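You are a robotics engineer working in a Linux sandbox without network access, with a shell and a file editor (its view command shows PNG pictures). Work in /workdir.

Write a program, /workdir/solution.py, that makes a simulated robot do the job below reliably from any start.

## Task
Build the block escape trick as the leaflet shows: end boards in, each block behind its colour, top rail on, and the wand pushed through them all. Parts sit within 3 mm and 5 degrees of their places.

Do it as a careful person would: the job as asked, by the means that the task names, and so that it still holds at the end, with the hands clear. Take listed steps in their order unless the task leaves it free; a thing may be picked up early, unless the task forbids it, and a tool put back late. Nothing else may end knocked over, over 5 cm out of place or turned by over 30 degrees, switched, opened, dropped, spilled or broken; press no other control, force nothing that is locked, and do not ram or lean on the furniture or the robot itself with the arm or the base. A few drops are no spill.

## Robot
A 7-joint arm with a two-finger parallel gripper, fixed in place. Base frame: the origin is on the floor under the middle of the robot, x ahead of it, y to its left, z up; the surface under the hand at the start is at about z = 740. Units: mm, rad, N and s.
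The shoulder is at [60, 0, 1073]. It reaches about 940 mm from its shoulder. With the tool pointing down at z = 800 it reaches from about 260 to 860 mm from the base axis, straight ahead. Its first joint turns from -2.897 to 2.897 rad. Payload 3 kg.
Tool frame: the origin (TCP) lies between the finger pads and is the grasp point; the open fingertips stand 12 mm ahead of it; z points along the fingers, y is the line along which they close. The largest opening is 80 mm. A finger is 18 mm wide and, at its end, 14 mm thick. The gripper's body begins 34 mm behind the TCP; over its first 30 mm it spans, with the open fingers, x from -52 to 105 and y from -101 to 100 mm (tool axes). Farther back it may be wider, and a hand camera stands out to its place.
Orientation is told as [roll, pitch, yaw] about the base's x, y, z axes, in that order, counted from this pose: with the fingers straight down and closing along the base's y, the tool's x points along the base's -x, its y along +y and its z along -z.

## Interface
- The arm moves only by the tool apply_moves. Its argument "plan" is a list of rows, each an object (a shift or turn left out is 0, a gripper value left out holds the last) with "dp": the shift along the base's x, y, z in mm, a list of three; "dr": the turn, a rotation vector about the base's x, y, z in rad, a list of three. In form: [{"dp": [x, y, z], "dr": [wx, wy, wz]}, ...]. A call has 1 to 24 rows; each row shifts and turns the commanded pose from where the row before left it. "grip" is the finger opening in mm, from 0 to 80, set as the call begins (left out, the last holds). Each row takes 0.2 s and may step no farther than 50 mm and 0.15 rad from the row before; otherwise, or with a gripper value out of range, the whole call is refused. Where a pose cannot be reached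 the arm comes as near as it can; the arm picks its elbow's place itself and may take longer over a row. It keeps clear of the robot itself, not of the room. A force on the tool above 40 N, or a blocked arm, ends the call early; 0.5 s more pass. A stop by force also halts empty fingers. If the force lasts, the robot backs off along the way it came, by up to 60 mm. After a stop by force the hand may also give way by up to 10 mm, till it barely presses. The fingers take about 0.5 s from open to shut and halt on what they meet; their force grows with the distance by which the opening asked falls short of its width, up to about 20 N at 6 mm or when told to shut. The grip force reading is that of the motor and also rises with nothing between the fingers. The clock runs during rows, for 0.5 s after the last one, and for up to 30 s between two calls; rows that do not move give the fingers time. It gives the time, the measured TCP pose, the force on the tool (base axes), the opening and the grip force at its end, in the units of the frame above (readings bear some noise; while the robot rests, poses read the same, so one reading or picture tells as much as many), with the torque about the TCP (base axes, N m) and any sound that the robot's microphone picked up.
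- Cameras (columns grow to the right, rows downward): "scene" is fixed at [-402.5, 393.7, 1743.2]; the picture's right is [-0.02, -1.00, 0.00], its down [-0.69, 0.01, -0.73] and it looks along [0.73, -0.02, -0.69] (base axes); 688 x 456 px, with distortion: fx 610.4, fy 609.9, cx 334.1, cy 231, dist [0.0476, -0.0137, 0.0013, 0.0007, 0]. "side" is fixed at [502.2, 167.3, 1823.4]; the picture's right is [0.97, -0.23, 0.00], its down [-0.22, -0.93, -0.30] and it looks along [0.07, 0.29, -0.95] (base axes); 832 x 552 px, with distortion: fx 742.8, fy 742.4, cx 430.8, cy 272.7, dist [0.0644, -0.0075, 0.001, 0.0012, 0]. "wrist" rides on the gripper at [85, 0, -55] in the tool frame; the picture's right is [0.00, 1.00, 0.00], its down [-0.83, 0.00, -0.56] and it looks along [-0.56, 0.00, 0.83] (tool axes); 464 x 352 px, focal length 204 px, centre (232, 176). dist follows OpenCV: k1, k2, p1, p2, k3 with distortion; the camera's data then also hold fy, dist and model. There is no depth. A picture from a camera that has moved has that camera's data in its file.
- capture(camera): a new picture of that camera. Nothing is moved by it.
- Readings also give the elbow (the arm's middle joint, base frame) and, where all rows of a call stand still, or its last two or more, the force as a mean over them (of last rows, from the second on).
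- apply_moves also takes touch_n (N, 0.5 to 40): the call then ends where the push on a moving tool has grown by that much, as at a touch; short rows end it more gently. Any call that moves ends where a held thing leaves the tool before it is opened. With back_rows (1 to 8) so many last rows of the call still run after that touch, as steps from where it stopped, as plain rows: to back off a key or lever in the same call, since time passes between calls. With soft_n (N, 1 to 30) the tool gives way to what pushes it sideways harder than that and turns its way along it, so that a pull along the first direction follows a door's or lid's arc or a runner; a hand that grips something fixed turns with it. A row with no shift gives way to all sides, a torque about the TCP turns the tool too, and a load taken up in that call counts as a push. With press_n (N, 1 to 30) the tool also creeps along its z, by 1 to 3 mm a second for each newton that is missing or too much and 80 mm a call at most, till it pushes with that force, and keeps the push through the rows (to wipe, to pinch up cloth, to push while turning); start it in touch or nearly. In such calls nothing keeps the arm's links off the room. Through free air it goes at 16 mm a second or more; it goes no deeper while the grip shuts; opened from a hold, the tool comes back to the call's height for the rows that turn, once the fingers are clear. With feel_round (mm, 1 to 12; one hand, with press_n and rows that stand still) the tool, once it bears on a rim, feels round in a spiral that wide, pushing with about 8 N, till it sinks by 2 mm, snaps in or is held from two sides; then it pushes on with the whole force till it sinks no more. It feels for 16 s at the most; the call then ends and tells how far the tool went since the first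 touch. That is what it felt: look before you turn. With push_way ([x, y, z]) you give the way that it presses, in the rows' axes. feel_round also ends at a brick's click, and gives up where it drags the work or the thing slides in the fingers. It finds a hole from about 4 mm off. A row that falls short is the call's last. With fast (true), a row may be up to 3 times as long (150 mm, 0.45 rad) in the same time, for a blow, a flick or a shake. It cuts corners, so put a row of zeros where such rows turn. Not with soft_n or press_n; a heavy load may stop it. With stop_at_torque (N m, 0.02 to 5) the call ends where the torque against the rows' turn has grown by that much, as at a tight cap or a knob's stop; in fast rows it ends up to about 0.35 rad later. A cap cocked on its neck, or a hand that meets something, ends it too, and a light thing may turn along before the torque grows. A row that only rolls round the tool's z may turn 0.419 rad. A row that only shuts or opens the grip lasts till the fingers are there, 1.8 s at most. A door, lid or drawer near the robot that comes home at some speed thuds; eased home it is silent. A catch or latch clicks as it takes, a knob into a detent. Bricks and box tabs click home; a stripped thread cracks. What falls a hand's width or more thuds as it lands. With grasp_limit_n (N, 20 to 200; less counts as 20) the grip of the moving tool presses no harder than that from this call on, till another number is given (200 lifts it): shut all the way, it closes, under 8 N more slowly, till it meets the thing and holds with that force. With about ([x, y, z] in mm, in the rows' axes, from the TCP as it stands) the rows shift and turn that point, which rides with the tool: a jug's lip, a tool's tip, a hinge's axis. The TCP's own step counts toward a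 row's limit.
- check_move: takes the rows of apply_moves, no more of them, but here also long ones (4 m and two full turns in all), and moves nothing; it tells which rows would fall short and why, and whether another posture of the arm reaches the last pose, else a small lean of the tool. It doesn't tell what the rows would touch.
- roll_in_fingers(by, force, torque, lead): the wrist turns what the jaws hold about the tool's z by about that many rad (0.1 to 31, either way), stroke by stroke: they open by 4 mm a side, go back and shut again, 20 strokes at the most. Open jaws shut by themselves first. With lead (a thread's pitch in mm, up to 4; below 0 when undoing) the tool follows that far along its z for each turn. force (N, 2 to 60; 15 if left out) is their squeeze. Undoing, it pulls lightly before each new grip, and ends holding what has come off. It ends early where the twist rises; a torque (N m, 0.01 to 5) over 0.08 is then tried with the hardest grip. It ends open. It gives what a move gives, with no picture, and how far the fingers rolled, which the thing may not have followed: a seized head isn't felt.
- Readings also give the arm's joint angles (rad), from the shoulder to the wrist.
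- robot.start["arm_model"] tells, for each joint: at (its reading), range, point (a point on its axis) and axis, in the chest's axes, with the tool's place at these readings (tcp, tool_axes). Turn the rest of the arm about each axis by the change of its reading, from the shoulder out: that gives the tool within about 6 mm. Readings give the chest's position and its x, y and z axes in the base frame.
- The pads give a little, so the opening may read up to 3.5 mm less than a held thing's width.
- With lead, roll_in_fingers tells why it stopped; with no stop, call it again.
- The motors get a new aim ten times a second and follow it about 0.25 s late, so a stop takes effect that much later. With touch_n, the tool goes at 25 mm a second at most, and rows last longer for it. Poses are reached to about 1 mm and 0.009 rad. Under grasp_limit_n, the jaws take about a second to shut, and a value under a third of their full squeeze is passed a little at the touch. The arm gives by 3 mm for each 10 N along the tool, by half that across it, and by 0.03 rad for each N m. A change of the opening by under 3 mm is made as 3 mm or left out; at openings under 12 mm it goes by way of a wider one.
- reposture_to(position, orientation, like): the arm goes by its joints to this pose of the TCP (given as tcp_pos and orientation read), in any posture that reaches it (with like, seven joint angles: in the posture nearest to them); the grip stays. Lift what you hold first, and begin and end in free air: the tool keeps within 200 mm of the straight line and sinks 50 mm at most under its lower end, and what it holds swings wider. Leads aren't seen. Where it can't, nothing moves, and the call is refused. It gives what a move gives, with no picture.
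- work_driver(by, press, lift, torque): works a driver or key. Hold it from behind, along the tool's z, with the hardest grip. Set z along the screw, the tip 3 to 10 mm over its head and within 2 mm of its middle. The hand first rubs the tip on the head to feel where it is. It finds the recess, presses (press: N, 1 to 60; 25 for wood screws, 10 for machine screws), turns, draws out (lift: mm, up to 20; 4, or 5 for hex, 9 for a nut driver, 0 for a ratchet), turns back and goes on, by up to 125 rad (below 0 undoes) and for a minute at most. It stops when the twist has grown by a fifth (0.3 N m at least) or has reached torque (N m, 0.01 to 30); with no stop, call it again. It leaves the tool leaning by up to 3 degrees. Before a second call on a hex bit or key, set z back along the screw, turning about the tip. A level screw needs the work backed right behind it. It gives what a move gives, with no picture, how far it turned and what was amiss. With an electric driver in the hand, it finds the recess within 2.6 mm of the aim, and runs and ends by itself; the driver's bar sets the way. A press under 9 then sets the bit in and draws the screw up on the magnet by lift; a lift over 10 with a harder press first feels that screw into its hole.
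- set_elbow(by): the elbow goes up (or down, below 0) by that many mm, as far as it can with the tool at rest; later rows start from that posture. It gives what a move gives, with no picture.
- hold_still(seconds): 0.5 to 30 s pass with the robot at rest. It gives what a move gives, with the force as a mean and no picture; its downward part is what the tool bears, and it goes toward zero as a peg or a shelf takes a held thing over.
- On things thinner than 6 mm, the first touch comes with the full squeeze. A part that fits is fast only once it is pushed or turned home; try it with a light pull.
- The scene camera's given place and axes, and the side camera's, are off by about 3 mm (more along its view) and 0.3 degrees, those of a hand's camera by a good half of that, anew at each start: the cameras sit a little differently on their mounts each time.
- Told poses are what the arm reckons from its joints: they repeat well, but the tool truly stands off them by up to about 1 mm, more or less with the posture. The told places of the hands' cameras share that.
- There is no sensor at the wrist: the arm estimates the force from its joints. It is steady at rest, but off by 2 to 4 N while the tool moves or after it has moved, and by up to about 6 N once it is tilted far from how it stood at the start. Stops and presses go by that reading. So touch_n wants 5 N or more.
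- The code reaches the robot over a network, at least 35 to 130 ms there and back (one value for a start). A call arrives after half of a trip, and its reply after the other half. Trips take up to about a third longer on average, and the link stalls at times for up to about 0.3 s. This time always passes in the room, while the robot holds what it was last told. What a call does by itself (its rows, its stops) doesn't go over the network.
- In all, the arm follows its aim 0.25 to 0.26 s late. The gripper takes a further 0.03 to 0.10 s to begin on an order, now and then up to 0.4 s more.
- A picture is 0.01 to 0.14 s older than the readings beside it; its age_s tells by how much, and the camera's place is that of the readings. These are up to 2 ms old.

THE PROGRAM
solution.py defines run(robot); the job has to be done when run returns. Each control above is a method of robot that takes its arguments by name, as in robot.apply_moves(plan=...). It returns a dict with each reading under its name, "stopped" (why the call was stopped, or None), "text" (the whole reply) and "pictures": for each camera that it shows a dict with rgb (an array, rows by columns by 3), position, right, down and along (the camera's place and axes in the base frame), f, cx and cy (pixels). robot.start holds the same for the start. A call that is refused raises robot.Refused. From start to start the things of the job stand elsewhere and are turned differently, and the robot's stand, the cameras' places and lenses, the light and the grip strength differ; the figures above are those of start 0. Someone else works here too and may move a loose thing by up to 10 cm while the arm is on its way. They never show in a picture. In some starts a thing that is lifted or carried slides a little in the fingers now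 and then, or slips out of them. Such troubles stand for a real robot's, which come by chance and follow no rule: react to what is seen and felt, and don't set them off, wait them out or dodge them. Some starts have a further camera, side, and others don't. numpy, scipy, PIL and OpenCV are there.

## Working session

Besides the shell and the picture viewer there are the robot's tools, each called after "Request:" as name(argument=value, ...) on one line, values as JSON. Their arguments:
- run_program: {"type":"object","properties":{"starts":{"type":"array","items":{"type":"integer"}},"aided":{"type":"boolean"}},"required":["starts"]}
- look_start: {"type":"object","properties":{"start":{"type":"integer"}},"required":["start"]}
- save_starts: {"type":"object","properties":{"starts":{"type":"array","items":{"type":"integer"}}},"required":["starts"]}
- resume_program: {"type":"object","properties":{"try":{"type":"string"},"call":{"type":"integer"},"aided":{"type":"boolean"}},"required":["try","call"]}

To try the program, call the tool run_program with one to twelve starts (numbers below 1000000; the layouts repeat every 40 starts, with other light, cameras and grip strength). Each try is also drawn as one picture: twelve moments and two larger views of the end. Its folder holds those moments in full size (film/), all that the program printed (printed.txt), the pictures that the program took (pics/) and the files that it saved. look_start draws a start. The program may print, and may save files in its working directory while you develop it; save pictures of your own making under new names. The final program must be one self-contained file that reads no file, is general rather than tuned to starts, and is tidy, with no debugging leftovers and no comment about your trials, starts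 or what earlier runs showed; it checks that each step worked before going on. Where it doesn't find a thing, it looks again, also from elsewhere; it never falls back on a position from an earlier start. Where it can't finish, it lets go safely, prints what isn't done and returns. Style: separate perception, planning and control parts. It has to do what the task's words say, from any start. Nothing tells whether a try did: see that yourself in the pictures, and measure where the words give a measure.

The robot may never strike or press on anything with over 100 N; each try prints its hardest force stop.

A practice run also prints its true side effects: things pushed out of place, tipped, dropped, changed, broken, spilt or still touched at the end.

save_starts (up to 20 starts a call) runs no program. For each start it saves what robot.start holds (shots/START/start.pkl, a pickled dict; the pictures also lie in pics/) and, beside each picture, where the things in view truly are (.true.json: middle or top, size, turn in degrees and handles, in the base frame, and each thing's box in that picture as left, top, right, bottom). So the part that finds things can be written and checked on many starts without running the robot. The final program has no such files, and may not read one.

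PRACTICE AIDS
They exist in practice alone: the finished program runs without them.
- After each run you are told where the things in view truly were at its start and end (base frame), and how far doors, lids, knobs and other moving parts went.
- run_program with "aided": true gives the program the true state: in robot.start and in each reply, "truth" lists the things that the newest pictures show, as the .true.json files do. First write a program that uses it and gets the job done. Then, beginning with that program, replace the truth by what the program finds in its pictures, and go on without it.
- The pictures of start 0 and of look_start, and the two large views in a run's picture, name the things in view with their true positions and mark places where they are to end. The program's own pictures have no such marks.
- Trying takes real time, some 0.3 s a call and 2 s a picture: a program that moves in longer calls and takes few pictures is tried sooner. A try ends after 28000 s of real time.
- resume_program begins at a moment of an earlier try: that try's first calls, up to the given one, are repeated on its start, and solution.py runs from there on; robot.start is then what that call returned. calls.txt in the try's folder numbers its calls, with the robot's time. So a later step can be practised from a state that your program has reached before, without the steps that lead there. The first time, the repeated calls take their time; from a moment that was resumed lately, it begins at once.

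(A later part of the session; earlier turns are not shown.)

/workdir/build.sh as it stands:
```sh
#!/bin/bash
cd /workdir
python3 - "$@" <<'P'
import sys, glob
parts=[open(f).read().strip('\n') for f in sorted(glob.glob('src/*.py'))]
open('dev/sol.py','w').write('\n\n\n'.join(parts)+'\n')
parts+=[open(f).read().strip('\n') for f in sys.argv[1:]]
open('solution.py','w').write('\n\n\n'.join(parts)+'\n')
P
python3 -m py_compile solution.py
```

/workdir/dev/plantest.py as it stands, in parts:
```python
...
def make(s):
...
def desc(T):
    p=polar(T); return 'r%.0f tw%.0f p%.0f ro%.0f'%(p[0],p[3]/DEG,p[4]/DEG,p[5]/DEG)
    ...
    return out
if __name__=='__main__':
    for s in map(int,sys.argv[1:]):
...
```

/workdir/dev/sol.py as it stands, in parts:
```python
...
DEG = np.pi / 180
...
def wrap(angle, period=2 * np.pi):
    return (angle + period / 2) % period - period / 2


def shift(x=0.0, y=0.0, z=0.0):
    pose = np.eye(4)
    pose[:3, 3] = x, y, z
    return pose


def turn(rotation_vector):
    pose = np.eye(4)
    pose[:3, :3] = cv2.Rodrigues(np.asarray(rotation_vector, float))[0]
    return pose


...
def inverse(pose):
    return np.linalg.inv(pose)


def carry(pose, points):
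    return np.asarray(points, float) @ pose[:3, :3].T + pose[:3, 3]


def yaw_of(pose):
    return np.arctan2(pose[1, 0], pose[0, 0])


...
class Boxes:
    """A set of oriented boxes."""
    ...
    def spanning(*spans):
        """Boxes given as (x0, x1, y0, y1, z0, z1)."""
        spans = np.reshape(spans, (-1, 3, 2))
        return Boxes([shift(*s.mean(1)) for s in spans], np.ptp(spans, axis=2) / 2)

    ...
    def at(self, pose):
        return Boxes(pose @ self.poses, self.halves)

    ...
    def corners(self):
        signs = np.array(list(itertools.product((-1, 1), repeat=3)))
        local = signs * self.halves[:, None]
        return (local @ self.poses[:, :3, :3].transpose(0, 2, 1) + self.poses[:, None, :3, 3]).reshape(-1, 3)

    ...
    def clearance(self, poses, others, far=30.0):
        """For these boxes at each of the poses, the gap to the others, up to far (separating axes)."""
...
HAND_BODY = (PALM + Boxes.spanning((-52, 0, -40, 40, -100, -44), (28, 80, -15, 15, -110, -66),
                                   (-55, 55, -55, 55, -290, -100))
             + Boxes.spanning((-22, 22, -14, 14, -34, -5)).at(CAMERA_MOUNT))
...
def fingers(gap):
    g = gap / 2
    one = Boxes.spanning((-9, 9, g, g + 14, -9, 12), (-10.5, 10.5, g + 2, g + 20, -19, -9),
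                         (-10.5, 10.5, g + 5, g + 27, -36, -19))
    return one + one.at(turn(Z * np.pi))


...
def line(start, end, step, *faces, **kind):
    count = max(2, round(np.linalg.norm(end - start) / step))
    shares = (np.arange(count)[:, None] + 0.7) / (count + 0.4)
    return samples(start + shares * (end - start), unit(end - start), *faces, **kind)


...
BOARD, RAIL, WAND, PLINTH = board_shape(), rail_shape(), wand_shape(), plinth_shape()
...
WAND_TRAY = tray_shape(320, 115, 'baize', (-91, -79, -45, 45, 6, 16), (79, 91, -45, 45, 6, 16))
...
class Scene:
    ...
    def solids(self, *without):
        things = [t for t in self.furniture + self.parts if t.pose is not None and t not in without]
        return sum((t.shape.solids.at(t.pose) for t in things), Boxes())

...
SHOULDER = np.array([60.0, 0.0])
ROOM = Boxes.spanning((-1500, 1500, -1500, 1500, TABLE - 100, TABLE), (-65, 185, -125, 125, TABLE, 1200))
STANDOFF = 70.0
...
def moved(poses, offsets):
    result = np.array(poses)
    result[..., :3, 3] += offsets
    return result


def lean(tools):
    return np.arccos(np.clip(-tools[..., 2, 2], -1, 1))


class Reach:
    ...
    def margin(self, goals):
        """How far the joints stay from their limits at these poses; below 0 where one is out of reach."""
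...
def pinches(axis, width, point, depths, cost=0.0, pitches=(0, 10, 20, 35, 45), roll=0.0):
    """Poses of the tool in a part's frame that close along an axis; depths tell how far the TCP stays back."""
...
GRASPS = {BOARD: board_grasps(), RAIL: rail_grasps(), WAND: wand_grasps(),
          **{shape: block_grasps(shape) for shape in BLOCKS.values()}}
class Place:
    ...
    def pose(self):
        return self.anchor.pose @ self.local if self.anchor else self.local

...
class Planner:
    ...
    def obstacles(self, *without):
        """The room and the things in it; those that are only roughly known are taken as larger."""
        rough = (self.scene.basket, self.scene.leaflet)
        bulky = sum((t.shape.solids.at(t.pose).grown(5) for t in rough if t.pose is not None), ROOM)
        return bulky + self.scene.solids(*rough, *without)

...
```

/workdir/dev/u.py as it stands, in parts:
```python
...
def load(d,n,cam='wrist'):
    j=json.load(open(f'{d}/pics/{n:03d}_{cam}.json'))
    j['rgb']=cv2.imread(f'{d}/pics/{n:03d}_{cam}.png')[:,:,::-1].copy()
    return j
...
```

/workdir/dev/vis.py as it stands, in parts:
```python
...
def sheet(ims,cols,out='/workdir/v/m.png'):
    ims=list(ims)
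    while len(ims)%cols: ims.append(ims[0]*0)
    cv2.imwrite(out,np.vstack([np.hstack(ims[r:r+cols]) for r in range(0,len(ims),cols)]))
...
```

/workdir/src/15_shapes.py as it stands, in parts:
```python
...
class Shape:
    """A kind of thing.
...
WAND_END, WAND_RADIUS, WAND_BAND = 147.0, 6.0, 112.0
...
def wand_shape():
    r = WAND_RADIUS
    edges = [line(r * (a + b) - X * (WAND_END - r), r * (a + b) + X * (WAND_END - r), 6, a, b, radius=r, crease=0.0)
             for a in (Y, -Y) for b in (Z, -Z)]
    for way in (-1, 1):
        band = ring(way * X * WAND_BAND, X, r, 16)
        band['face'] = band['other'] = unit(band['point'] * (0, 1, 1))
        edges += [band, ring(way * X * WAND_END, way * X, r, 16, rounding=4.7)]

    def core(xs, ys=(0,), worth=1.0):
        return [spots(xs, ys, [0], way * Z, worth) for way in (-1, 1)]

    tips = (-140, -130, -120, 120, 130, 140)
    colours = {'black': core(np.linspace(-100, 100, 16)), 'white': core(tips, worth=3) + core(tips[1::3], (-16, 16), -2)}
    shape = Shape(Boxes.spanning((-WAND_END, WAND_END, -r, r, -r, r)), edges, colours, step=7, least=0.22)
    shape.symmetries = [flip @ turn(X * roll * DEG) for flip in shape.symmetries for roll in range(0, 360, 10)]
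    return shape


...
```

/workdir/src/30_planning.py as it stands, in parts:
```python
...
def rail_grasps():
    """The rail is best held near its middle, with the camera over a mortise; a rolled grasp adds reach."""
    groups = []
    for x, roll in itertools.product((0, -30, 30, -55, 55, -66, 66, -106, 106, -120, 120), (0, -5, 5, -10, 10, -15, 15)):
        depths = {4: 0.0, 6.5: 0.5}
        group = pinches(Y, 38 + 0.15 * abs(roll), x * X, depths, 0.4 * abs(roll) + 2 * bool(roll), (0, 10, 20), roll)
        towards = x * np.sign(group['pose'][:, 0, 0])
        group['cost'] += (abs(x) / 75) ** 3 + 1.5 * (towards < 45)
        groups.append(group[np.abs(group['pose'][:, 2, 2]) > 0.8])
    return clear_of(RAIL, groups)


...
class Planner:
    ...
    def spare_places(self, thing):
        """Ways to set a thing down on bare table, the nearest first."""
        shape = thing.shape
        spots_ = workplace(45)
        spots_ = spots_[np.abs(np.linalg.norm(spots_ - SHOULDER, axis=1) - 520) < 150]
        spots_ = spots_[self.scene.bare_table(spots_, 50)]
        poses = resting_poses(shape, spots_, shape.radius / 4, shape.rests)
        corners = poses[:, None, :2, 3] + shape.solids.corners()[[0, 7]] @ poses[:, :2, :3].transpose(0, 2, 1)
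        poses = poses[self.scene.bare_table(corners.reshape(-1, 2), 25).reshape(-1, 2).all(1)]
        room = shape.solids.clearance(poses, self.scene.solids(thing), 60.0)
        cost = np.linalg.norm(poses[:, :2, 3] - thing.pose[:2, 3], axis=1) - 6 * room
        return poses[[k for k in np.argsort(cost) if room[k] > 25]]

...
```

```bash
cd /workdir && cat > dev/t1.py <<'E'
from plantest import *
for s in (0,22,26):
    sc,pl,hand=make(s)
    t=sc.rail; G=GRASPS[RAIL]; G=G[lean(t.pose@G['pose'])<57*DEG]
    tools=t.pose@G['pose']
    print(s,len(G),'rail r',np.hypot(*(t.pose[:2,3]-SHOULDER)),'dir vs radial',wrap(yaw_of(t.pose)-np.arctan2(*(t.pose[:2,3]-SHOULDER)[::-1]),np.pi)/DEG)
    m=pl.reach.margin(tools); m2=pl.reach.margin(moved(tools,45*Z)); m3=pl.reach.margin(tools@shift(z=-STANDOFF))
    ob=pl.obstacles(t)
    c=HAND_BODY.clearance(tools,ob); f=np.array([fingers(g['width']+6).clearance(T,ob)[0] for g,T in zip(G,tools)])
    print((m>0).sum(),(m2>0).sum(),(m3>0).sum(),(c>3.5).sum(),(f>0.7).sum())
    for k in np.nonzero(m>0)[0][:30]: print(G[k]['pose'][:3,3].round(),desc(tools[k]),m[k].round(2),m2[k].round(2),m3[k].round(2),c[k].round(1),f[k].round(1))
E
cd dev && python3 t1.py
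```

```text
0 1540 rail r 871.8491842056171 dir vs radial -66.53293282527987
46 76 159 998 394
[-56.  -1.   4.] r850 tw-70 p-20 ro15 0.05 0.17 0.43 0.5 -3.4
[-57.  -2.   6.] r849 tw-70 p-20 ro15 0.07 0.19 0.44 2.1 -3.1
[-56.  -1.   4.] r850 tw110 p20 ro-15 0.05 0.17 0.43 0.5 -3.4
[-57.  -2.   6.] r849 tw110 p20 ro-15 0.07 0.18 0.44 2.1 -3.1
[-67.  -1.   4.] r846 tw-71 p-20 ro15 0.1 0.21 0.45 0.6 -3.4
[-68.  -2.   6.] r845 tw-71 p-20 ro15 0.12 0.22 0.46 2.2 -3.1
[-67.  -2.   6.] r846 tw-71 p-10 ro15 0.02 0.14 0.39 5.6 -2.5
[-67.  -1.   4.] r846 tw109 p20 ro-15 0.1 0.21 0.45 0.6 -3.4
[-68.  -2.   6.] r845 tw109 p20 ro-15 0.12 0.22 0.46 2.2 -3.1
[-67.  -2.   6.] r846 tw109 p10 ro-15 0.02 0.14 0.39 5.6 -2.5
[-107.   -1.    4.] r834 tw-73 p-20 ro10 0.07 0.17 0.37 -7.1 -1.0
[-108.   -1.    6.] r834 tw-73 p-20 ro10 0.08 0.18 0.38 -5.7 -1.0
[-107.   -1.    4.] r834 tw107 p20 ro-10 0.06 0.17 0.37 -7.1 -1.0
[-108.   -1.    6.] r834 tw107 p20 ro-10 0.08 0.18 0.38 -5.7 -1.0
[-107.   -1.    4.] r834 tw-73 p-20 ro15 0.23 0.32 0.44 1.0 -3.4
[-108.   -2.    6.] r833 tw-73 p-20 ro15 0.25 0.33 0.44 2.6 -3.1
[-107.   -1.    4.] r834 tw-73 p-10 ro15 0.19 0.27 0.48 4.3 -2.6
[-107.   -2.    6.] r833 tw-73 p-10 ro15 0.2 0.28 0.49 6.0 -2.5
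[-106.   -1.    4.] r834 tw-73 p-0 ro15 0.08 0.18 0.38 6.4 -2.0
[-106.   -2.    6.] r834 tw-73 p-0 ro15 0.1 0.19 0.39 8.1 -2.0
[-107.   -1.    4.] r834 tw107 p20 ro-15 0.23 0.32 0.5 1.0 -3.4
[-108.   -2.    6.] r833 tw107 p20 ro-15 0.25 0.33 0.5 2.6 -3.1
[-107.   -1.    4.] r834 tw107 p10 ro-15 0.18 0.27 0.48 4.3 -2.6
[-107.   -2.    6.] r833 tw107 p10 ro-15 0.2 0.28 0.49 6.0 -2.5
[-106.   -1.    4.] r834 tw107 p0 ro-15 0.07 0.17 0.38 6.4 -2.0
[-106.   -2.    6.] r834 tw107 p0 ro-15 0.09 0.19 0.39 8.1 -2.0
[-121.   -1.    4.] r830 tw-74 p-20 ro10 0.11 0.21 0.4 -7.0 -1.0
[-122.   -1.    6.] r830 tw-74 p-20 ro10 0.13 0.22 0.4 -5.6 -1.0
[-121.   -1.    4.] r831 tw-74 p-10 ro10 0.04 0.15 0.34 -3.8 -0.6
[-121.   -1.    6.] r830 tw-74 p-10 ro10 0.06 0.16 0.35 -2.3 -0.1
22 1540 rail r 878.9226359583647 dir vs radial -67.40387466919479
18 42 120 1504 352
[-107.   -1.    4.] r843 tw-74 p-20 ro15 0.12 0.22 0.45 9.1 -3.7
[-108.   -2.    6.] r842 tw-74 p-20 ro15 0.14 0.23 0.44 11.4 -3.7
[-107.   -1.    4.] r843 tw-74 p-10 ro15 0.05 0.17 0.4 14.7 -3.1
[-107.   -2.    6.] r842 tw-74 p-10 ro15 0.07 0.18 0.41 17.2 -3.1
[-107.   -1.    4.] r843 tw106 p20 ro-15 0.12 0.22 0.45 9.1 -3.7
[-108.   -2.    6.] r842 tw106 p20 ro-15 0.14 0.24 0.46 11.4 -3.7
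[-107.   -1.    4.] r843 tw106 p10 ro-15 0.06 0.17 0.41 14.7 -3.1
[-107.   -2.    6.] r842 tw106 p10 ro-15 0.08 0.18 0.41 17.2 -3.1
[-121.   -1.    4.] r839 tw-75 p-20 ro15 0.16 0.25 0.42 4.1 -3.7
[-122.   -2.    6.] r838 tw-75 p-20 ro15 0.17 0.27 0.42 4.1 -3.7
[-121.   -1.    4.] r839 tw-75 p-10 ro15 0.11 0.21 0.43 15.3 -3.1
[-121.   -2.    6.] r838 tw-75 p-10 ro15 0.13 0.22 0.44 17.8 -3.1
[-120.   -2.    6.] r839 tw-75 p-0 ro15 0.01 0.13 0.35 18.2 -2.2
[-121.   -1.    4.] r839 tw105 p20 ro-15 0.16 0.26 0.47 4.1 -3.7
[-122.   -2.    6.] r838 tw105 p20 ro-15 0.18 0.27 0.48 4.1 -3.7
[-121.   -1.    4.] r839 tw105 p10 ro-15 0.11 0.21 0.43 15.3 -3.1
[-121.   -2.    6.] r838 tw105 p10 ro-15 0.13 0.22 0.44 17.8 -3.1
[-120.   -2.    6.] r839 tw105 p0 ro-15 0.01 0.13 0.35 18.2 -2.2
26 1540 rail r 865.9341776370766 dir vs radial -65.32974932919528
80 116 202 1462 394
[-31.  -1.   4.] r852 tw-67 p-20 ro15 0.04 0.16 0.44 8.9 -3.4
[-32.  -2.   6.] r851 tw-67 p-20 ro15 0.06 0.18 0.44 10.1 -3.0
[-31.  -1.   4.] r852 tw113 p20 ro-15 0.04 0.16 0.43 8.9 -3.4
[-32.  -2.   6.] r851 tw113 p20 ro-15 0.06 0.18 0.44 11.3 -3.0
[-56.  -1.   4.] r843 tw-69 p-20 ro15 0.16 0.26 0.48 8.9 -3.4
[-57.  -2.   6.] r842 tw-69 p-20 ro15 0.18 0.27 0.48 11.3 -3.0
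[-56.  -1.   4.] r843 tw-69 p-10 ro15 0.07 0.18 0.42 14.6 -2.6
[-56.  -2.   6.] r842 tw-69 p-10 ro15 0.09 0.19 0.43 17.0 -2.4
[-56.  -1.   4.] r843 tw111 p20 ro-15 0.16 0.26 0.48 8.9 -3.4
[-57.  -2.   6.] r842 tw111 p20 ro-15 0.18 0.27 0.48 11.3 -3.0
[-56.  -1.   4.] r843 tw111 p10 ro-15 0.07 0.18 0.42 14.6 -2.6
[-56.  -2.   6.] r842 tw111 p10 ro-15 0.09 0.19 0.43 17.0 -2.4
[-67.  -1.   4.] r839 tw-69 p-20 ro10 0.03 0.15 0.37 13.1 -0.9
[-68.  -1.   6.] r839 tw-70 p-20 ro10 0.05 0.16 0.38 15.4 -0.9
[-67.  -1.   4.] r839 tw111 p20 ro-10 0.03 0.15 0.37 13.1 -0.9
[-68.  -1.   6.] r839 tw110 p20 ro-10 0.05 0.16 0.38 15.4 -0.9
[-67.  -1.   4.] r839 tw-69 p-20 ro15 0.21 0.3 0.47 8.9 -3.4
[-68.  -2.   6.] r838 tw-70 p-20 ro15 0.22 0.31 0.47 11.3 -3.0
[-67.  -1.   4.] r839 tw-69 p-10 ro15 0.13 0.23 0.45 14.6 -2.6
[-67.  -2.   6.] r839 tw-69 p-10 ro15 0.15 0.24 0.46 17.0 -2.4
[-67.  -1.   4.] r839 tw111 p20 ro-15 0.21 0.3 0.47 8.9 -3.4
[-68.  -2.   6.] r838 tw110 p20 ro-15 0.22 0.31 0.47 11.3 -3.0
[-67.  -1.   4.] r839 tw111 p10 ro-15 0.13 0.22 0.45 14.6 -2.6
[-67.  -2.   6.] r839 tw111 p10 ro-15 0.15 0.24 0.46 17.0 -2.4
[-107.   -1.    4.] r826 tw-72 p-20 ro10 0.19 0.28 0.45 6.9 -0.9
[-108.   -1.    6.] r826 tw-72 p-20 ro10 0.21 0.29 0.46 6.2 -0.9
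[-107.   -1.    4.] r826 tw-72 p-10 ro10 0.12 0.21 0.39 19.1 -0.6
[-107.   -1.    6.] r826 tw-72 p-10 ro10 0.14 0.22 0.39 21.5 -0.1
[-107.   -1.    4.] r826 tw108 p20 ro-10 0.19 0.28 0.45 6.9 -0.9
[-108.   -1.    6.] r826 tw108 p20 ro-10 0.2 0.29 0.46 6.2 -0.9
```

```bash
cd /workdir && cat > dev/t1.py <<'E'
from plantest import *
import sol
oct_=sum((Boxes.spanning((-147,147,-6,6,-2.5,2.5)).at(turn(X*k*np.pi/4)) for k in range(4)),Boxes())
for s in (0,22,26):
    sc,pl,hand=make(s)
    t=sc.rail
    print(s,(inverse(t.pose)@sc.wand.pose)[:3,3],(inverse(t.pose)@sc.wand_tray.pose)[:3,3])
    G=np.concatenate([pinches(Y,38+0.15*abs(roll),x*X,{6.5:0,8:0},0,(0,10,20,30,40),roll) for x in(-55,55,-66,66,-106,106,-120,120) for roll in (0,5,-5,8,-8,10,-10,12,-12,15,-15)])
    G=G[lean(t.pose@G['pose'])<57*DEG]
    tools=t.pose@G['pose']
    m=pl.reach.margin(tools)
    ob=pl.obstacles(t)
    c=HAND_BODY.clearance(tools,ob)
    k=np.nonzero((m>0)&(c>3.5))[0]
    f=np.array([[fingers(G[i]['width']+6).clearance(tools[i],o)[0] for o in (oct_.at(sc.wand.pose),WAND_TRAY.solids.at(sc.wand_tray.pose))] for i in k])
    for j in np.argsort(-f.min(1))[:12]: i=k[j]; print(G[i]['pose'][:3,3].round(),desc(tools[i]),m[i].round(2),c[i].round(1),f[j].round(1))
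E
cd dev && python3 t1.py
```

```text
0 [  0.71 -50.2    0.  ] [  0.71 -22.2  -22.  ]
[-120.   -2.    8.] r830 tw106 p0 ro-12 0.03 4.0 [2.5 4.4]
[-120.   -2.    8.] r830 tw-74 p-0 ro12 0.03 4.0 [2.5 4.4]
[-106.   -2.    8.] r833 tw107 p0 ro-15 0.1 9.1 [0.7 2.5]
[-106.   -2.    8.] r833 tw-73 p-0 ro15 0.11 9.1 [0.7 2.5]
[-120.   -2.    8.] r829 tw106 p0 ro-15 0.16 9.2 [0.7 2.5]
[-120.   -2.    8.] r829 tw-74 p-0 ro15 0.16 9.2 [0.7 2.5]
[-106.   -2.    6.] r834 tw107 p0 ro-15 0.09 8.1 [-0.1  1.1]
[-120.   -2.    6.] r830 tw106 p0 ro-15 0.15 8.2 [-0.1  1.1]
[-120.   -2.    6.] r830 tw-74 p-0 ro15 0.16 8.2 [-0.1  1.1]
[-106.   -2.    6.] r834 tw-73 p-0 ro15 0.1 8.1 [-0.1  1.1]
[-121.   -2.    8.] r829 tw106 p10 ro-15 0.25 7.1 [-0.7  1.2]
[-121.   -2.    8.] r829 tw-74 p-10 ro15 0.25 7.1 [-0.7  1.2]
22 [ -0.23 -49.58   0.  ] [ -0.23 -21.58 -22.  ]
[-121.   -2.    8.] r838 tw105 p10 ro-12 0.0 18.6 [1. 3.]
[-120.   -2.    8.] r838 tw105 p0 ro-15 0.03 18.2 [0.2 2.5]
[-120.   -2.    8.] r838 tw-75 p-0 ro15 0.02 18.2 [0.2 2.5]
[-109.   -2.    7.] r842 tw106 p20 ro-12 0.03 14.7 [-0.5  2. ]
[-109.   -2.    7.] r842 tw-74 p-20 ro12 0.03 14.7 [-0.5  2. ]
[-120.   -2.    6.] r839 tw105 p0 ro-15 0.01 18.2 [-0.5  1.1]
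[-120.   -2.    6.] r839 tw-75 p-0 ro15 0.01 18.2 [-0.5  1.1]
[-107.   -2.    8.] r842 tw106 p10 ro-15 0.09 18.7 [-1.1  1.2]
[-107.   -2.    8.] r842 tw-74 p-10 ro15 0.09 18.7 [-1.1  1.2]
[-121.   -2.    8.] r838 tw105 p10 ro-15 0.14 19.3 [-1.1  1.2]
[-121.   -2.    8.] r838 tw-75 p-10 ro15 0.14 19.3 [-1.1  1.2]
[-108.   -1.    6.] r842 tw-74 p-20 ro12 0.01 13.9 [-1.3  0.7]
26 [  0.37 -50.25   0.  ] [  0.37 -22.25 -22.  ]
[-121.   -1.    8.] r822 tw107 p10 ro-8 0.12 10.0 [3.6 5.5]
[-121.   -1.    8.] r822 tw-73 p-10 ro8 0.12 11.2 [3.6 5.5]
[-107.   -1.    8.] r826 tw108 p10 ro-8 0.05 21.2 [3.6 4.9]
[-107.   -1.    8.] r826 tw-72 p-10 ro8 0.05 24.9 [3.6 4.9]
[-107.   -1.    6.] r826 tw108 p10 ro-8 0.04 21.2 [3.4 4.1]
[-107.   -1.    6.] r826 tw-72 p-10 ro8 0.04 23.4 [3.4 4.1]
[-121.   -1.    6.] r822 tw107 p10 ro-8 0.11 9.1 [3.4 4.1]
[-121.   -1.    6.] r822 tw-73 p-10 ro8 0.11 11.4 [3.4 4.1]
[-120.   -1.    8.] r822 tw107 p0 ro-10 0.08 17.1 [3.3 5.7]
[-120.   -1.    8.] r822 tw-73 p-0 ro10 0.08 28.3 [3.3 5.7]
[-120.   -1.    6.] r822 tw-73 p-0 ro10 0.07 26.8 [3.2 4.2]
[-120.   -1.    6.] r822 tw107 p0 ro-10 0.07 16.2 [3.2 4.2]
```

```bash
cd /workdir && python3 - <<'E'
s=open('src/15_shapes.py').read()
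s=s.replace("""    shape = Shape(Boxes.spanning((-WAND_END, WAND_END, -r, r, -r, r)), edges, colours, step=7, least=0.22)
""","""    slab = Boxes.spanning((-WAND_END, WAND_END, -r, r, -0.4 * r, 0.4 * r))
    shape = Shape(sum((slab.at(turn(X * k * np.pi / 4)) for k in range(4)), Boxes()), edges, colours, step=7, least=0.22)
""")
open('src/15_shapes.py','w').write(s)
s=open('src/30_planning.py').read()
s=s.replace("""(0, -5, 5, -10, 10, -15, 15)):
        depths = {4: 0.0, 6.5: 0.5}""","""(0, -4, 4, -8, 8, -12, 12, -15, 15)):
        depths = {4: 0.0, 6.5: 0.5} if not roll else {5: 0.0, 8: 0.8}""")
s=s.replace("corners = poses[:, None, :2, 3] + shape.solids.corners()[[0, 7]] @ poses[:, :2, :3].transpose(0, 2, 1)","corners = poses[:, None, :2, 3] + shape.solids.corners()[[0, 7]] @ poses[:, :2, :3].transpose(0, 2, 1)")
open('src/30_planning.py','w').write(s)
E
./build.sh && cd dev && (python3 plantest.py $(seq 0 19) > /tmp/p1.txt 2>&1 & python3 plantest.py $(seq 20 39) > /tmp/p2.txt 2>&1; wait); cat /tmp/p1.txt /tmp/p2.txt | awk '/^[0-9]/{s=$1} /rail|wand|None|SPARE|NO GRASP|Error|File/{print s,$0}' | cut -c1-150
```

```text
0   top rail       w40 gap54 at[-120.   -2.    8.] pick r830 tw-74 p-0 ro12 place r698 tw193 p-0 ro12 paths 14 46 t=1.3
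0   wand           w12 gap18 at[-60.  -1.   4.] pick r802 tw111 p0 ro-10 place r409 tw203 p0 ro10 paths 14 15 t=0.7
1   green block   SPARE w32 gap46 at[0. 0. 6.] pick r636 tw-44 p0 ro0 place r541 tw127 p0 ro0 paths 16 31 t=1.4
1   top rail       w38 gap52 at[-55.   0.   6.] pick r707 tw-75 p0 ro0 place r476 tw84 p0 ro0 paths 7 27 t=1.3
1   wand           w12 gap26 at[-60.   1.   4.] pick r658 tw106 p0 ro10 place r538 tw62 p0 ro0 paths 6 None t=2.8
2   top rail       w38 gap52 at[55.  0.  6.] pick r772 tw117 p0 ro0 place r492 tw104 p0 ro0 paths 9 9 t=1.3
2   wand           w12 gap26 at[-60.   1.   4.] pick r682 tw110 p0 ro10 place r525 tw-65 p0 ro0 paths 6 26 t=3.3
3   top rail       w38 gap52 at[-55.   0.   6.] pick r788 tw-72 p0 ro0 place r578 tw-16 p-0 ro0 paths 38 17 t=1.7
3   wand           w12 gap26 at[-60.   1.   4.] pick r739 tw-71 p0 ro-10 place r456 tw-21 p0 ro-10 paths 10 None t=1.6
4   top rail       w38 gap52 at[-55.   0.   6.] pick r768 tw-77 p-0 ro0 place r487 tw-39 p0 ro-0 paths 34 16 t=1.7
4   wand           w12 gap26 at[-60.   1.   4.] pick r718 tw-76 p-0 ro-10 place r396 tw-51 p0 ro-10 paths 12 None t=1.9
5   top rail       w38 gap52 at[55.  0.  6.] pick r721 tw109 p0 ro0 place r490 tw-102 p0 ro0 paths 25 31 t=1.6
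5   wand           w12 gap26 at[60.  1.  4.] pick r676 tw-69 p0 ro-10 place r519 tw68 p0 ro0 paths 13 None t=3.5
6   top rail       w38 gap52 at[55.  0.  6.] pick r784 tw108 p0 ro-0 place r532 tw-73 p0 ro0 paths 22 29 t=1.6
6   wand           w12 gap26 at[60.  1.  4.] pick r739 tw-70 p0 ro-10 place r512 tw97 p0 ro0 paths 10 None t=2.4
7   top rail       w38 gap52 at[-55.   0.   6.] pick r739 tw-67 p0 ro0 place r546 tw107 p0 ro0 paths 7 29 t=1.6
7   wand           w12 gap26 at[-60.   1.   4.] pick r692 tw114 p0 ro10 place r526 tw84 p0 ro0 paths 5 None t=3.5
8   blue block    SPARE w32 gap46 at[ 0. -1.  6.] pick r531 tw67 p10 ro-0 place r392 tw-39 p10 ro-0 paths 10 15 t=1.7
8   top rail       w38 gap52 at[-55.   0.   6.] pick r760 tw-64 p0 ro0 place r508 tw31 p-0 ro-0 paths 15 20 t=1.5
8   wand           w12 gap26 at[-60.   1.   4.] pick r714 tw-62 p0 ro-10 place r404 tw41 p0 ro10 paths 15 15 t=1.7
9   red block     SPARE w32 gap46 at[0. 0. 6.] pick r657 tw161 p-0 ro0 place r573 tw61 p-0 ro0 paths 10 15 t=1.7
9   top rail       w38 gap52 at[55.  0.  6.] pick r782 tw106 p0 ro-0 place r561 tw92 p0 ro-0 paths 9 12 t=1.5
9   wand           w12 gap26 at[-60.   1.   4.] pick r709 tw98 p0 ro10 place r573 tw-78 p0 ro0 paths 5 25 t=3.4
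10   top rail       w39 gap53 at[-55.  -1.   5.] pick r816 tw-79 p0 ro8 place r728 tw151 p0 ro8 paths 10 43 t=1.4
10   wand           w12 gap26 at[-60.   0.   4.] pick r767 tw101 p0 ro-0 place r554 tw141 p0 ro0 paths 10 None t=1.1
11   end board     SPARE w12 gap26 at[ 0. -1.  9.] pick r858 tw167 p35 ro0 place r624 tw-101 p35 ro0 paths 10 46 t=2.1
11   yellow block: NO GRASP
11   top rail       w39 gap53 at[-55.  -0.   5.] pick r799 tw-84 p0 ro4 place r632 tw-90 p0 ro4 paths 5 11 t=1.4
11   wand           w12 gap26 at[60.  0.  4.] pick r770 tw-75 p0 ro0 place r666 tw-72 p-0 ro0 paths 9 None t=1.2
12   top rail       w38 gap52 at[-55.   0.   6.] pick r793 tw-66 p0 ro0 place r601 tw-76 p-0 ro0 paths 24 7 t=1.4
12   wand           w12 gap26 at[-60.   1.   4.] pick r745 tw-65 p-0 ro-10 place r698 tw123 p0 ro-10 paths 6 None t=0.8
13   top rail       w38 gap52 at[-30.   0.   6.] pick r774 tw108 p0 ro0 place r554 tw-39 p0 ro0 paths 11 22 t=1.3
13   wand           w12 gap26 at[-60.   1.   4.] pick r717 tw-73 p0 ro-10 place r410 tw-58 p-0 ro-10 paths 9 None t=1.7
14   top rail       w38 gap52 at[-30.   0.   6.] pick r771 tw118 p0 ro0 place r481 tw195 p0 ro0 paths 13 18 t=1.3
14   wand: NO GRASP
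15   top rail       w39 gap48 at[-66.  -1.   5.] pick r820 tw-79 p0 ro8 place r622 tw117 p0 ro8 paths 9 36 t=1.3
15   wand           w12 gap26 at[-60.   0.   4.] pick r773 tw102 p0 ro-0 place r556 tw97 p0 ro0 paths 6 None t=1.6
16   red block     SPARE w32 gap46 at[0. 0. 6.] pick r568 tw-2 p0 ro0 place r446 tw34 p0 ro0 paths 6 7 t=1.3
16   top rail       w38 gap52 at[-55.   0.   6.] pick r697 tw-78 p0 ro0 place r562 tw147 p0 ro0 paths 11 43 t=1.6
16   wand           w12 gap26 at[60.  1.  4.] pick r683 tw112 p0 ro10 place r384 tw-52 p0 ro-10 paths 12 None t=1.9
17   top rail       w38 gap52 at[-55.   0.   6.] pick r754 tw-72 p0 ro0 place r500 tw-18 p0 ro0 paths 35 17 t=1.6
17   wand           w12 gap26 at[30.  1.  4.] pick r739 tw-65 p-0 ro-10 place r381 tw155 p0 ro10 paths 14 None t=1.7
18   top rail       w38 gap52 at[55.  0.  6.] pick r725 tw110 p0 ro0 place r458 tw85 p0 ro0 paths 10 13 t=1.5
18   wand           w12 gap26 at[-60.   1.   4.] pick r646 tw102 p0 ro10 place r461 tw-82 p0 ro0 paths 6 26 t=3.2
19   top rail       w38 gap52 at[55.  0.  6.] pick r785 tw106 p0 ro0 place r619 tw145 p0 ro0 paths 13 16 t=1.5
19   wand           w12 gap26 at[60.  1.  4.] pick r738 tw107 p0 ro10 place r445 tw-52 p0 ro-10 paths 12 None t=1.9
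20   top rail: NO GRASP
20   wand           w12 gap26 at[-60.   0.   4.] pick r773 tw104 p0 ro-0 place r465 tw131 p0 ro10 paths 10 None t=1.1
21   top rail       w38 gap52 at[55.  0.  6.] pick r776 tw105 p0 ro-0 place r563 tw83 p0 ro-0 paths 12 15 t=1.4
21   wand           w12 gap26 at[-60.   1.   4.] pick r706 tw97 p0 ro10 place r558 tw-87 p0 ro0 paths 7 25 t=1.6
22   purple block  SPARE w32 gap46 at[ 0. -2.  6.] pick r690 tw108 p-20 ro0 place r559 tw62 p-20 ro0 paths 15 6 t=1.4
22   top rail       w40 gap46 at[-121.   -2.    8.] pick r838 tw105 p10 ro-12 place r697 tw-55 p10 ro-12 paths 6 28 t=1.3
22   wand           w12 gap18 at[-1. -1.  4.] pick r832 tw-68 p-10 ro10 place r732 tw133 p-9 ro-20 paths 5 None t=0.4
23   top rail       w38 gap52 at[-55.   0.   6.] pick r763 tw-79 p0 ro0 place r606 tw179 p0 ro0 paths 13 43 t=1.6
23   wand: NO GRASP
24   top rail       w38 gap52 at[-55.   0.   6.] pick r788 tw-72 p0 ro0 place r591 tw-98 p0 ro-0 paths 23 12 t=1.6
24   wand           w12 gap26 at[-60.   1.   4.] pick r739 tw-71 p0 ro-10 place r600 tw102 p-0 ro0 paths 7 23 t=2.9
25   top rail       w38 gap52 at[-55.   0.   6.] pick r698 tw-79 p0 ro0 place r478 tw87 p0 ro0 paths 8 28 t=1.6
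25   wand           w12 gap26 at[-60.   1.   4.] pick r649 tw102 p0 ro10 place r532 tw64 p0 ro0 paths 6 None t=3.3
26   top rail       w39 gap53 at[-107.   -1.    8.] pick r826 tw-72 p-10 ro8 place r716 tw185 p-10 ro8 paths 15 51 t=1.6
26   wand           w12 gap18 at[-60.  -1.   4.] pick r795 tw112 p0 ro-10 place r428 tw189 p0 ro10 paths 14 None t=0.8
27   top rail       w38 gap52 at[-55.   0.   6.] pick r739 tw-67 p0 ro0 place r448 tw70 p0 ro0 paths 20 25 t=1.6
27   wand           w12 gap26 at[-60.   1.   4.] pick r692 tw114 p0 ro10 place r424 tw-98 p0 ro0 paths 8 30 t=3.3
28   top rail       w38 gap52 at[55.  0.  6.] pick r725 tw110 p0 ro0 place r560 tw190 p0 ro0 paths 16 21 t=1.6
28   wand: NO GRASP
29   top rail       w39 gap53 at[-30.  -1.   5.] pick r815 tw100 p0 ro-8 place r617 tw72 p0 ro-8 paths 7 8 t=1.5
29   wand           w12 gap26 at[-60.   0.   4.] pick r762 tw99 p0 ro-0 place r586 tw-91 p0 ro0 paths 6 None t=2.4
30   top rail       w38 gap52 at[-56.   0.   6.] pick r804 tw-69 p-10 ro0 place r507 tw65 p-10 ro0 paths 19 24 t=1.5
30   wand           w12 gap26 at[-60.   0.   4.] pick r756 tw112 p0 ro-0 place r475 tw-104 p0 ro0 paths 8 30 t=2.3
31   top rail       w38 gap52 at[-55.   0.   6.] pick r695 tw-79 p0 ro0 place r482 tw81 p0 ro0 paths 8 28 t=1.6
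31   wand           w12 gap26 at[-60.   1.   4.] pick r646 tw102 p0 ro10 place r555 tw59 p0 ro0 paths 6 None t=3.4
32   top rail       w39 gap53 at[-55.  -0.   5.] pick r804 tw-69 p0 ro4 place r581 tw109 p-0 ro4 paths 9 32 t=1.4
32   wand           w12 gap26 at[-60.   0.   4.] pick r756 tw112 p0 ro-0 place r549 tw88 p0 ro-0 paths 6 None t=2.0
33   top rail       w38 gap52 at[-55.   0.   6.] pick r696 tw-77 p0 ro0 place r477 tw-98 p0 ro0 paths 7 11 t=1.4
33   wand           w12 gap26 at[-60.   1.   4.] pick r647 tw-76 p0 ro-10 place r493 tw107 p0 ro0 paths 7 23 t=3.0
34   top rail       w38 gap52 at[-55.   0.   6.] pick r767 tw-59 p0 ro0 place r531 tw142 p0 ro0 paths 10 33 t=1.5
34   wand           w12 gap26 at[-60.   1.   4.] pick r722 tw123 p0 ro10 place r373 tw119 p0 ro10 paths 7 None t=2.4
35   top rail       w38 gap52 at[55.  0.  6.] pick r769 tw120 p0 ro0 place r510 tw161 p0 ro0 paths 16 18 t=1.4
35   wand           w12 gap26 at[-0.  1.  4.] pick r699 tw118 p0 ro10 place r297 tw-35 p0 ro-30 paths 12 None t=1.2
36   top rail       w38 gap52 at[-55.   0.   6.] pick r757 tw-77 p-0 ro0 place r616 tw150 p0 ro-0 paths 13 40 t=1.4
36   wand           w12 gap26 at[-60.   1.   4.] pick r708 tw104 p0 ro10 place r427 tw134 p0 ro10 paths 10 None t=1.7
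37   yellow block: NO GRASP
37   top rail       w38 gap52 at[55.  0.  6.] pick r772 tw118 p0 ro0 place r496 tw104 p0 ro0 paths 11 14 t=1.3
37   wand           w12 gap26 at[-60.   1.   4.] pick r678 tw112 p0 ro10 place r529 tw-65 p0 ro0 paths 7 25 t=1.7
38   top rail       w38 gap52 at[-55.   0.   6.] pick r788 tw-72 p0 ro0 place r606 tw162 p0 ro-0 paths 12 41 t=1.6
38   wand           w12 gap26 at[-60.   1.   4.] pick r739 tw109 p0 ro10 place r387 tw151 p0 ro10 paths 10 None t=1.6
39   top rail       w38 gap52 at[55.  0.  6.] pick r761 tw116 p0 ro0 place r426 tw59 p0 ro0 paths 13 15 t=1.5
39   wand           w12 gap26 at[-60.   1.   4.] pick r671 tw109 p0 ro10 place r562 tw41 p0 ro-0 paths 9 None t=3.2
```

```bash
cd /workdir && cat > dev/top.py <<'E'
from plantest import *
COL={'yellow':(0,220,255),'red':(0,0,255),'green':(0,200,0),'blue':(255,80,0),'orange':(0,130,255),'purple':(200,0,160)}
def top(sc,title,k=0.5,extra=None):
    W=int(1250*k); im=np.full((W,W,3),255,np.uint8)
    def px(p): return np.stack([(1000-p[...,1])*k,(1100-p[...,0])*k],-1)
    for r in (800,): cv2.circle(im,tuple(px(np.array([60,0.])).astype(int).tolist()),int(r*k),(200,200,200),1)
    def draw(b,col):
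        for c in b.corners().reshape(-1,8,3): cv2.polylines(im,[cv2.convexHull(np.round(px(c)*16).astype(np.int32))],True,col,1,cv2.LINE_AA,4)
    draw(Boxes(ROOM.poses[1:],ROOM.halves[1:]),(0,0,0))
    for t in sc.furniture+sc.parts:
        if t.pose is not None: draw(t.shape.solids.at(t.pose),COL.get(t.name.split()[0],(60,60,60)))
    for t in sc.blocks.values(): cv2.line(im,*[tuple(np.round(q).astype(int).tolist()) for q in px(carry(t.pose,[(-16,0,0),(16,0,0)]))],(0,0,0),1,cv2.LINE_AA)
    cv2.line(im,*[tuple(np.round(q).astype(int).tolist()) for q in px(carry(sc.plinth.pose,[(-430,0,0),(430,0,0)]))],(255,160,160),1,cv2.LINE_AA)
    if extra is not None: draw(extra,(0,0,255))
    cv2.putText(im,title,(5,20),0,0.7,(0,0,0),1)
    return im
if __name__=='__main__':
    sheet([top(make(int(s))[0],s) for s in sys.argv[1:]],3)
E
cd dev && python3 top.py 14 23 28 20 11 37
```

```text
(no output)
```

View /workdir/v/m.png

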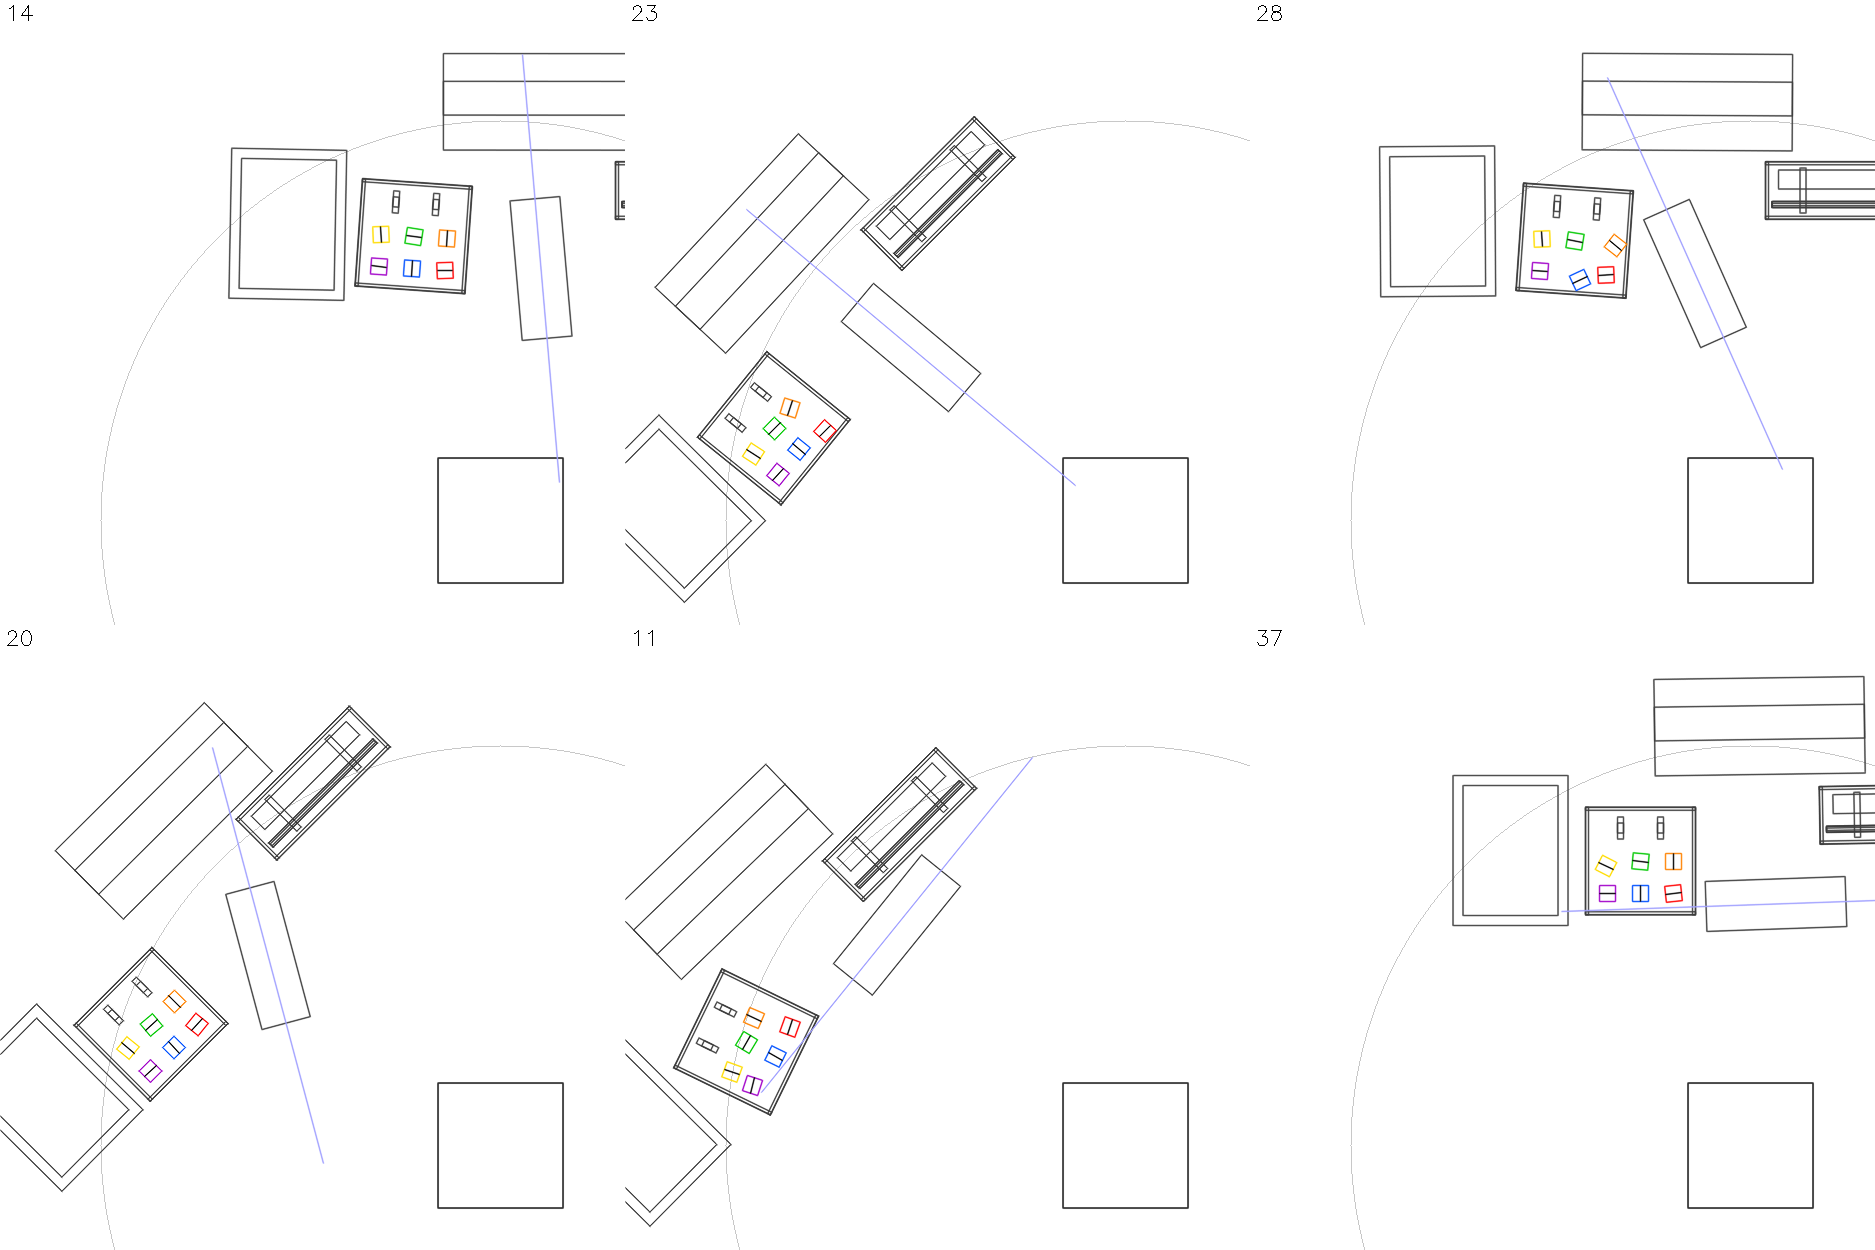

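```bash
cd /workdir && ls shots/14/pics shots/23/pics shots/28/pics && python3 - <<'E'
import cv2,numpy as np,json,glob
ims=[]
for s in (14,23,28,35,17,34):
    f=sorted(glob.glob(f'shots/{s}/pics/*scene.png'))[0]; im=cv2.imread(f); j=json.load(open(f.replace('.png','.json')))
    R=np.array([j['right'],j['down'],j['along']]); K=np.array([[j['f'],0,j['cx']],[0,j.get('fy',j['f']),j['cy']],[0,0,1]])
    for r,z in ((75,782),(110,782)):
        a=np.linspace(0,6.283,60); P=np.c_[60+r*np.cos(a),r*np.sin(a),np.full(60,z)]
        q=(P-j['position'])@R.T; p=q[:,:2]/q[:,2:]*K[0,0]+K[:2,2]
        for u in p: cv2.circle(im,(int(u[0]),int(u[1])),1,(0,255,255),-1)
    ims.append(cv2.resize(im,(620,411)))
cv2.imwrite('v/m.png',np.vstack([np.hstack(ims[:3]),np.hstack(ims[3:])]))
E
```

```text
shots/14/pics:
000_scene.json
000_scene.png
000_scene.true.json
000_side.json
000_side.png
000_side.true.json
000_wrist.json
000_wrist.png
000_wrist.true.json

shots/23/pics:
000_scene.json
000_scene.png
000_scene.true.json
000_side.json
000_side.png
000_side.true.json
000_wrist.json
000_wrist.png
000_wrist.true.json

shots/28/pics:
000_scene.json
000_scene.png
000_scene.true.json
000_side.json
000_side.png
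000_side.true.json
000_wrist.json
000_wrist.png
000_wrist.true.json
```

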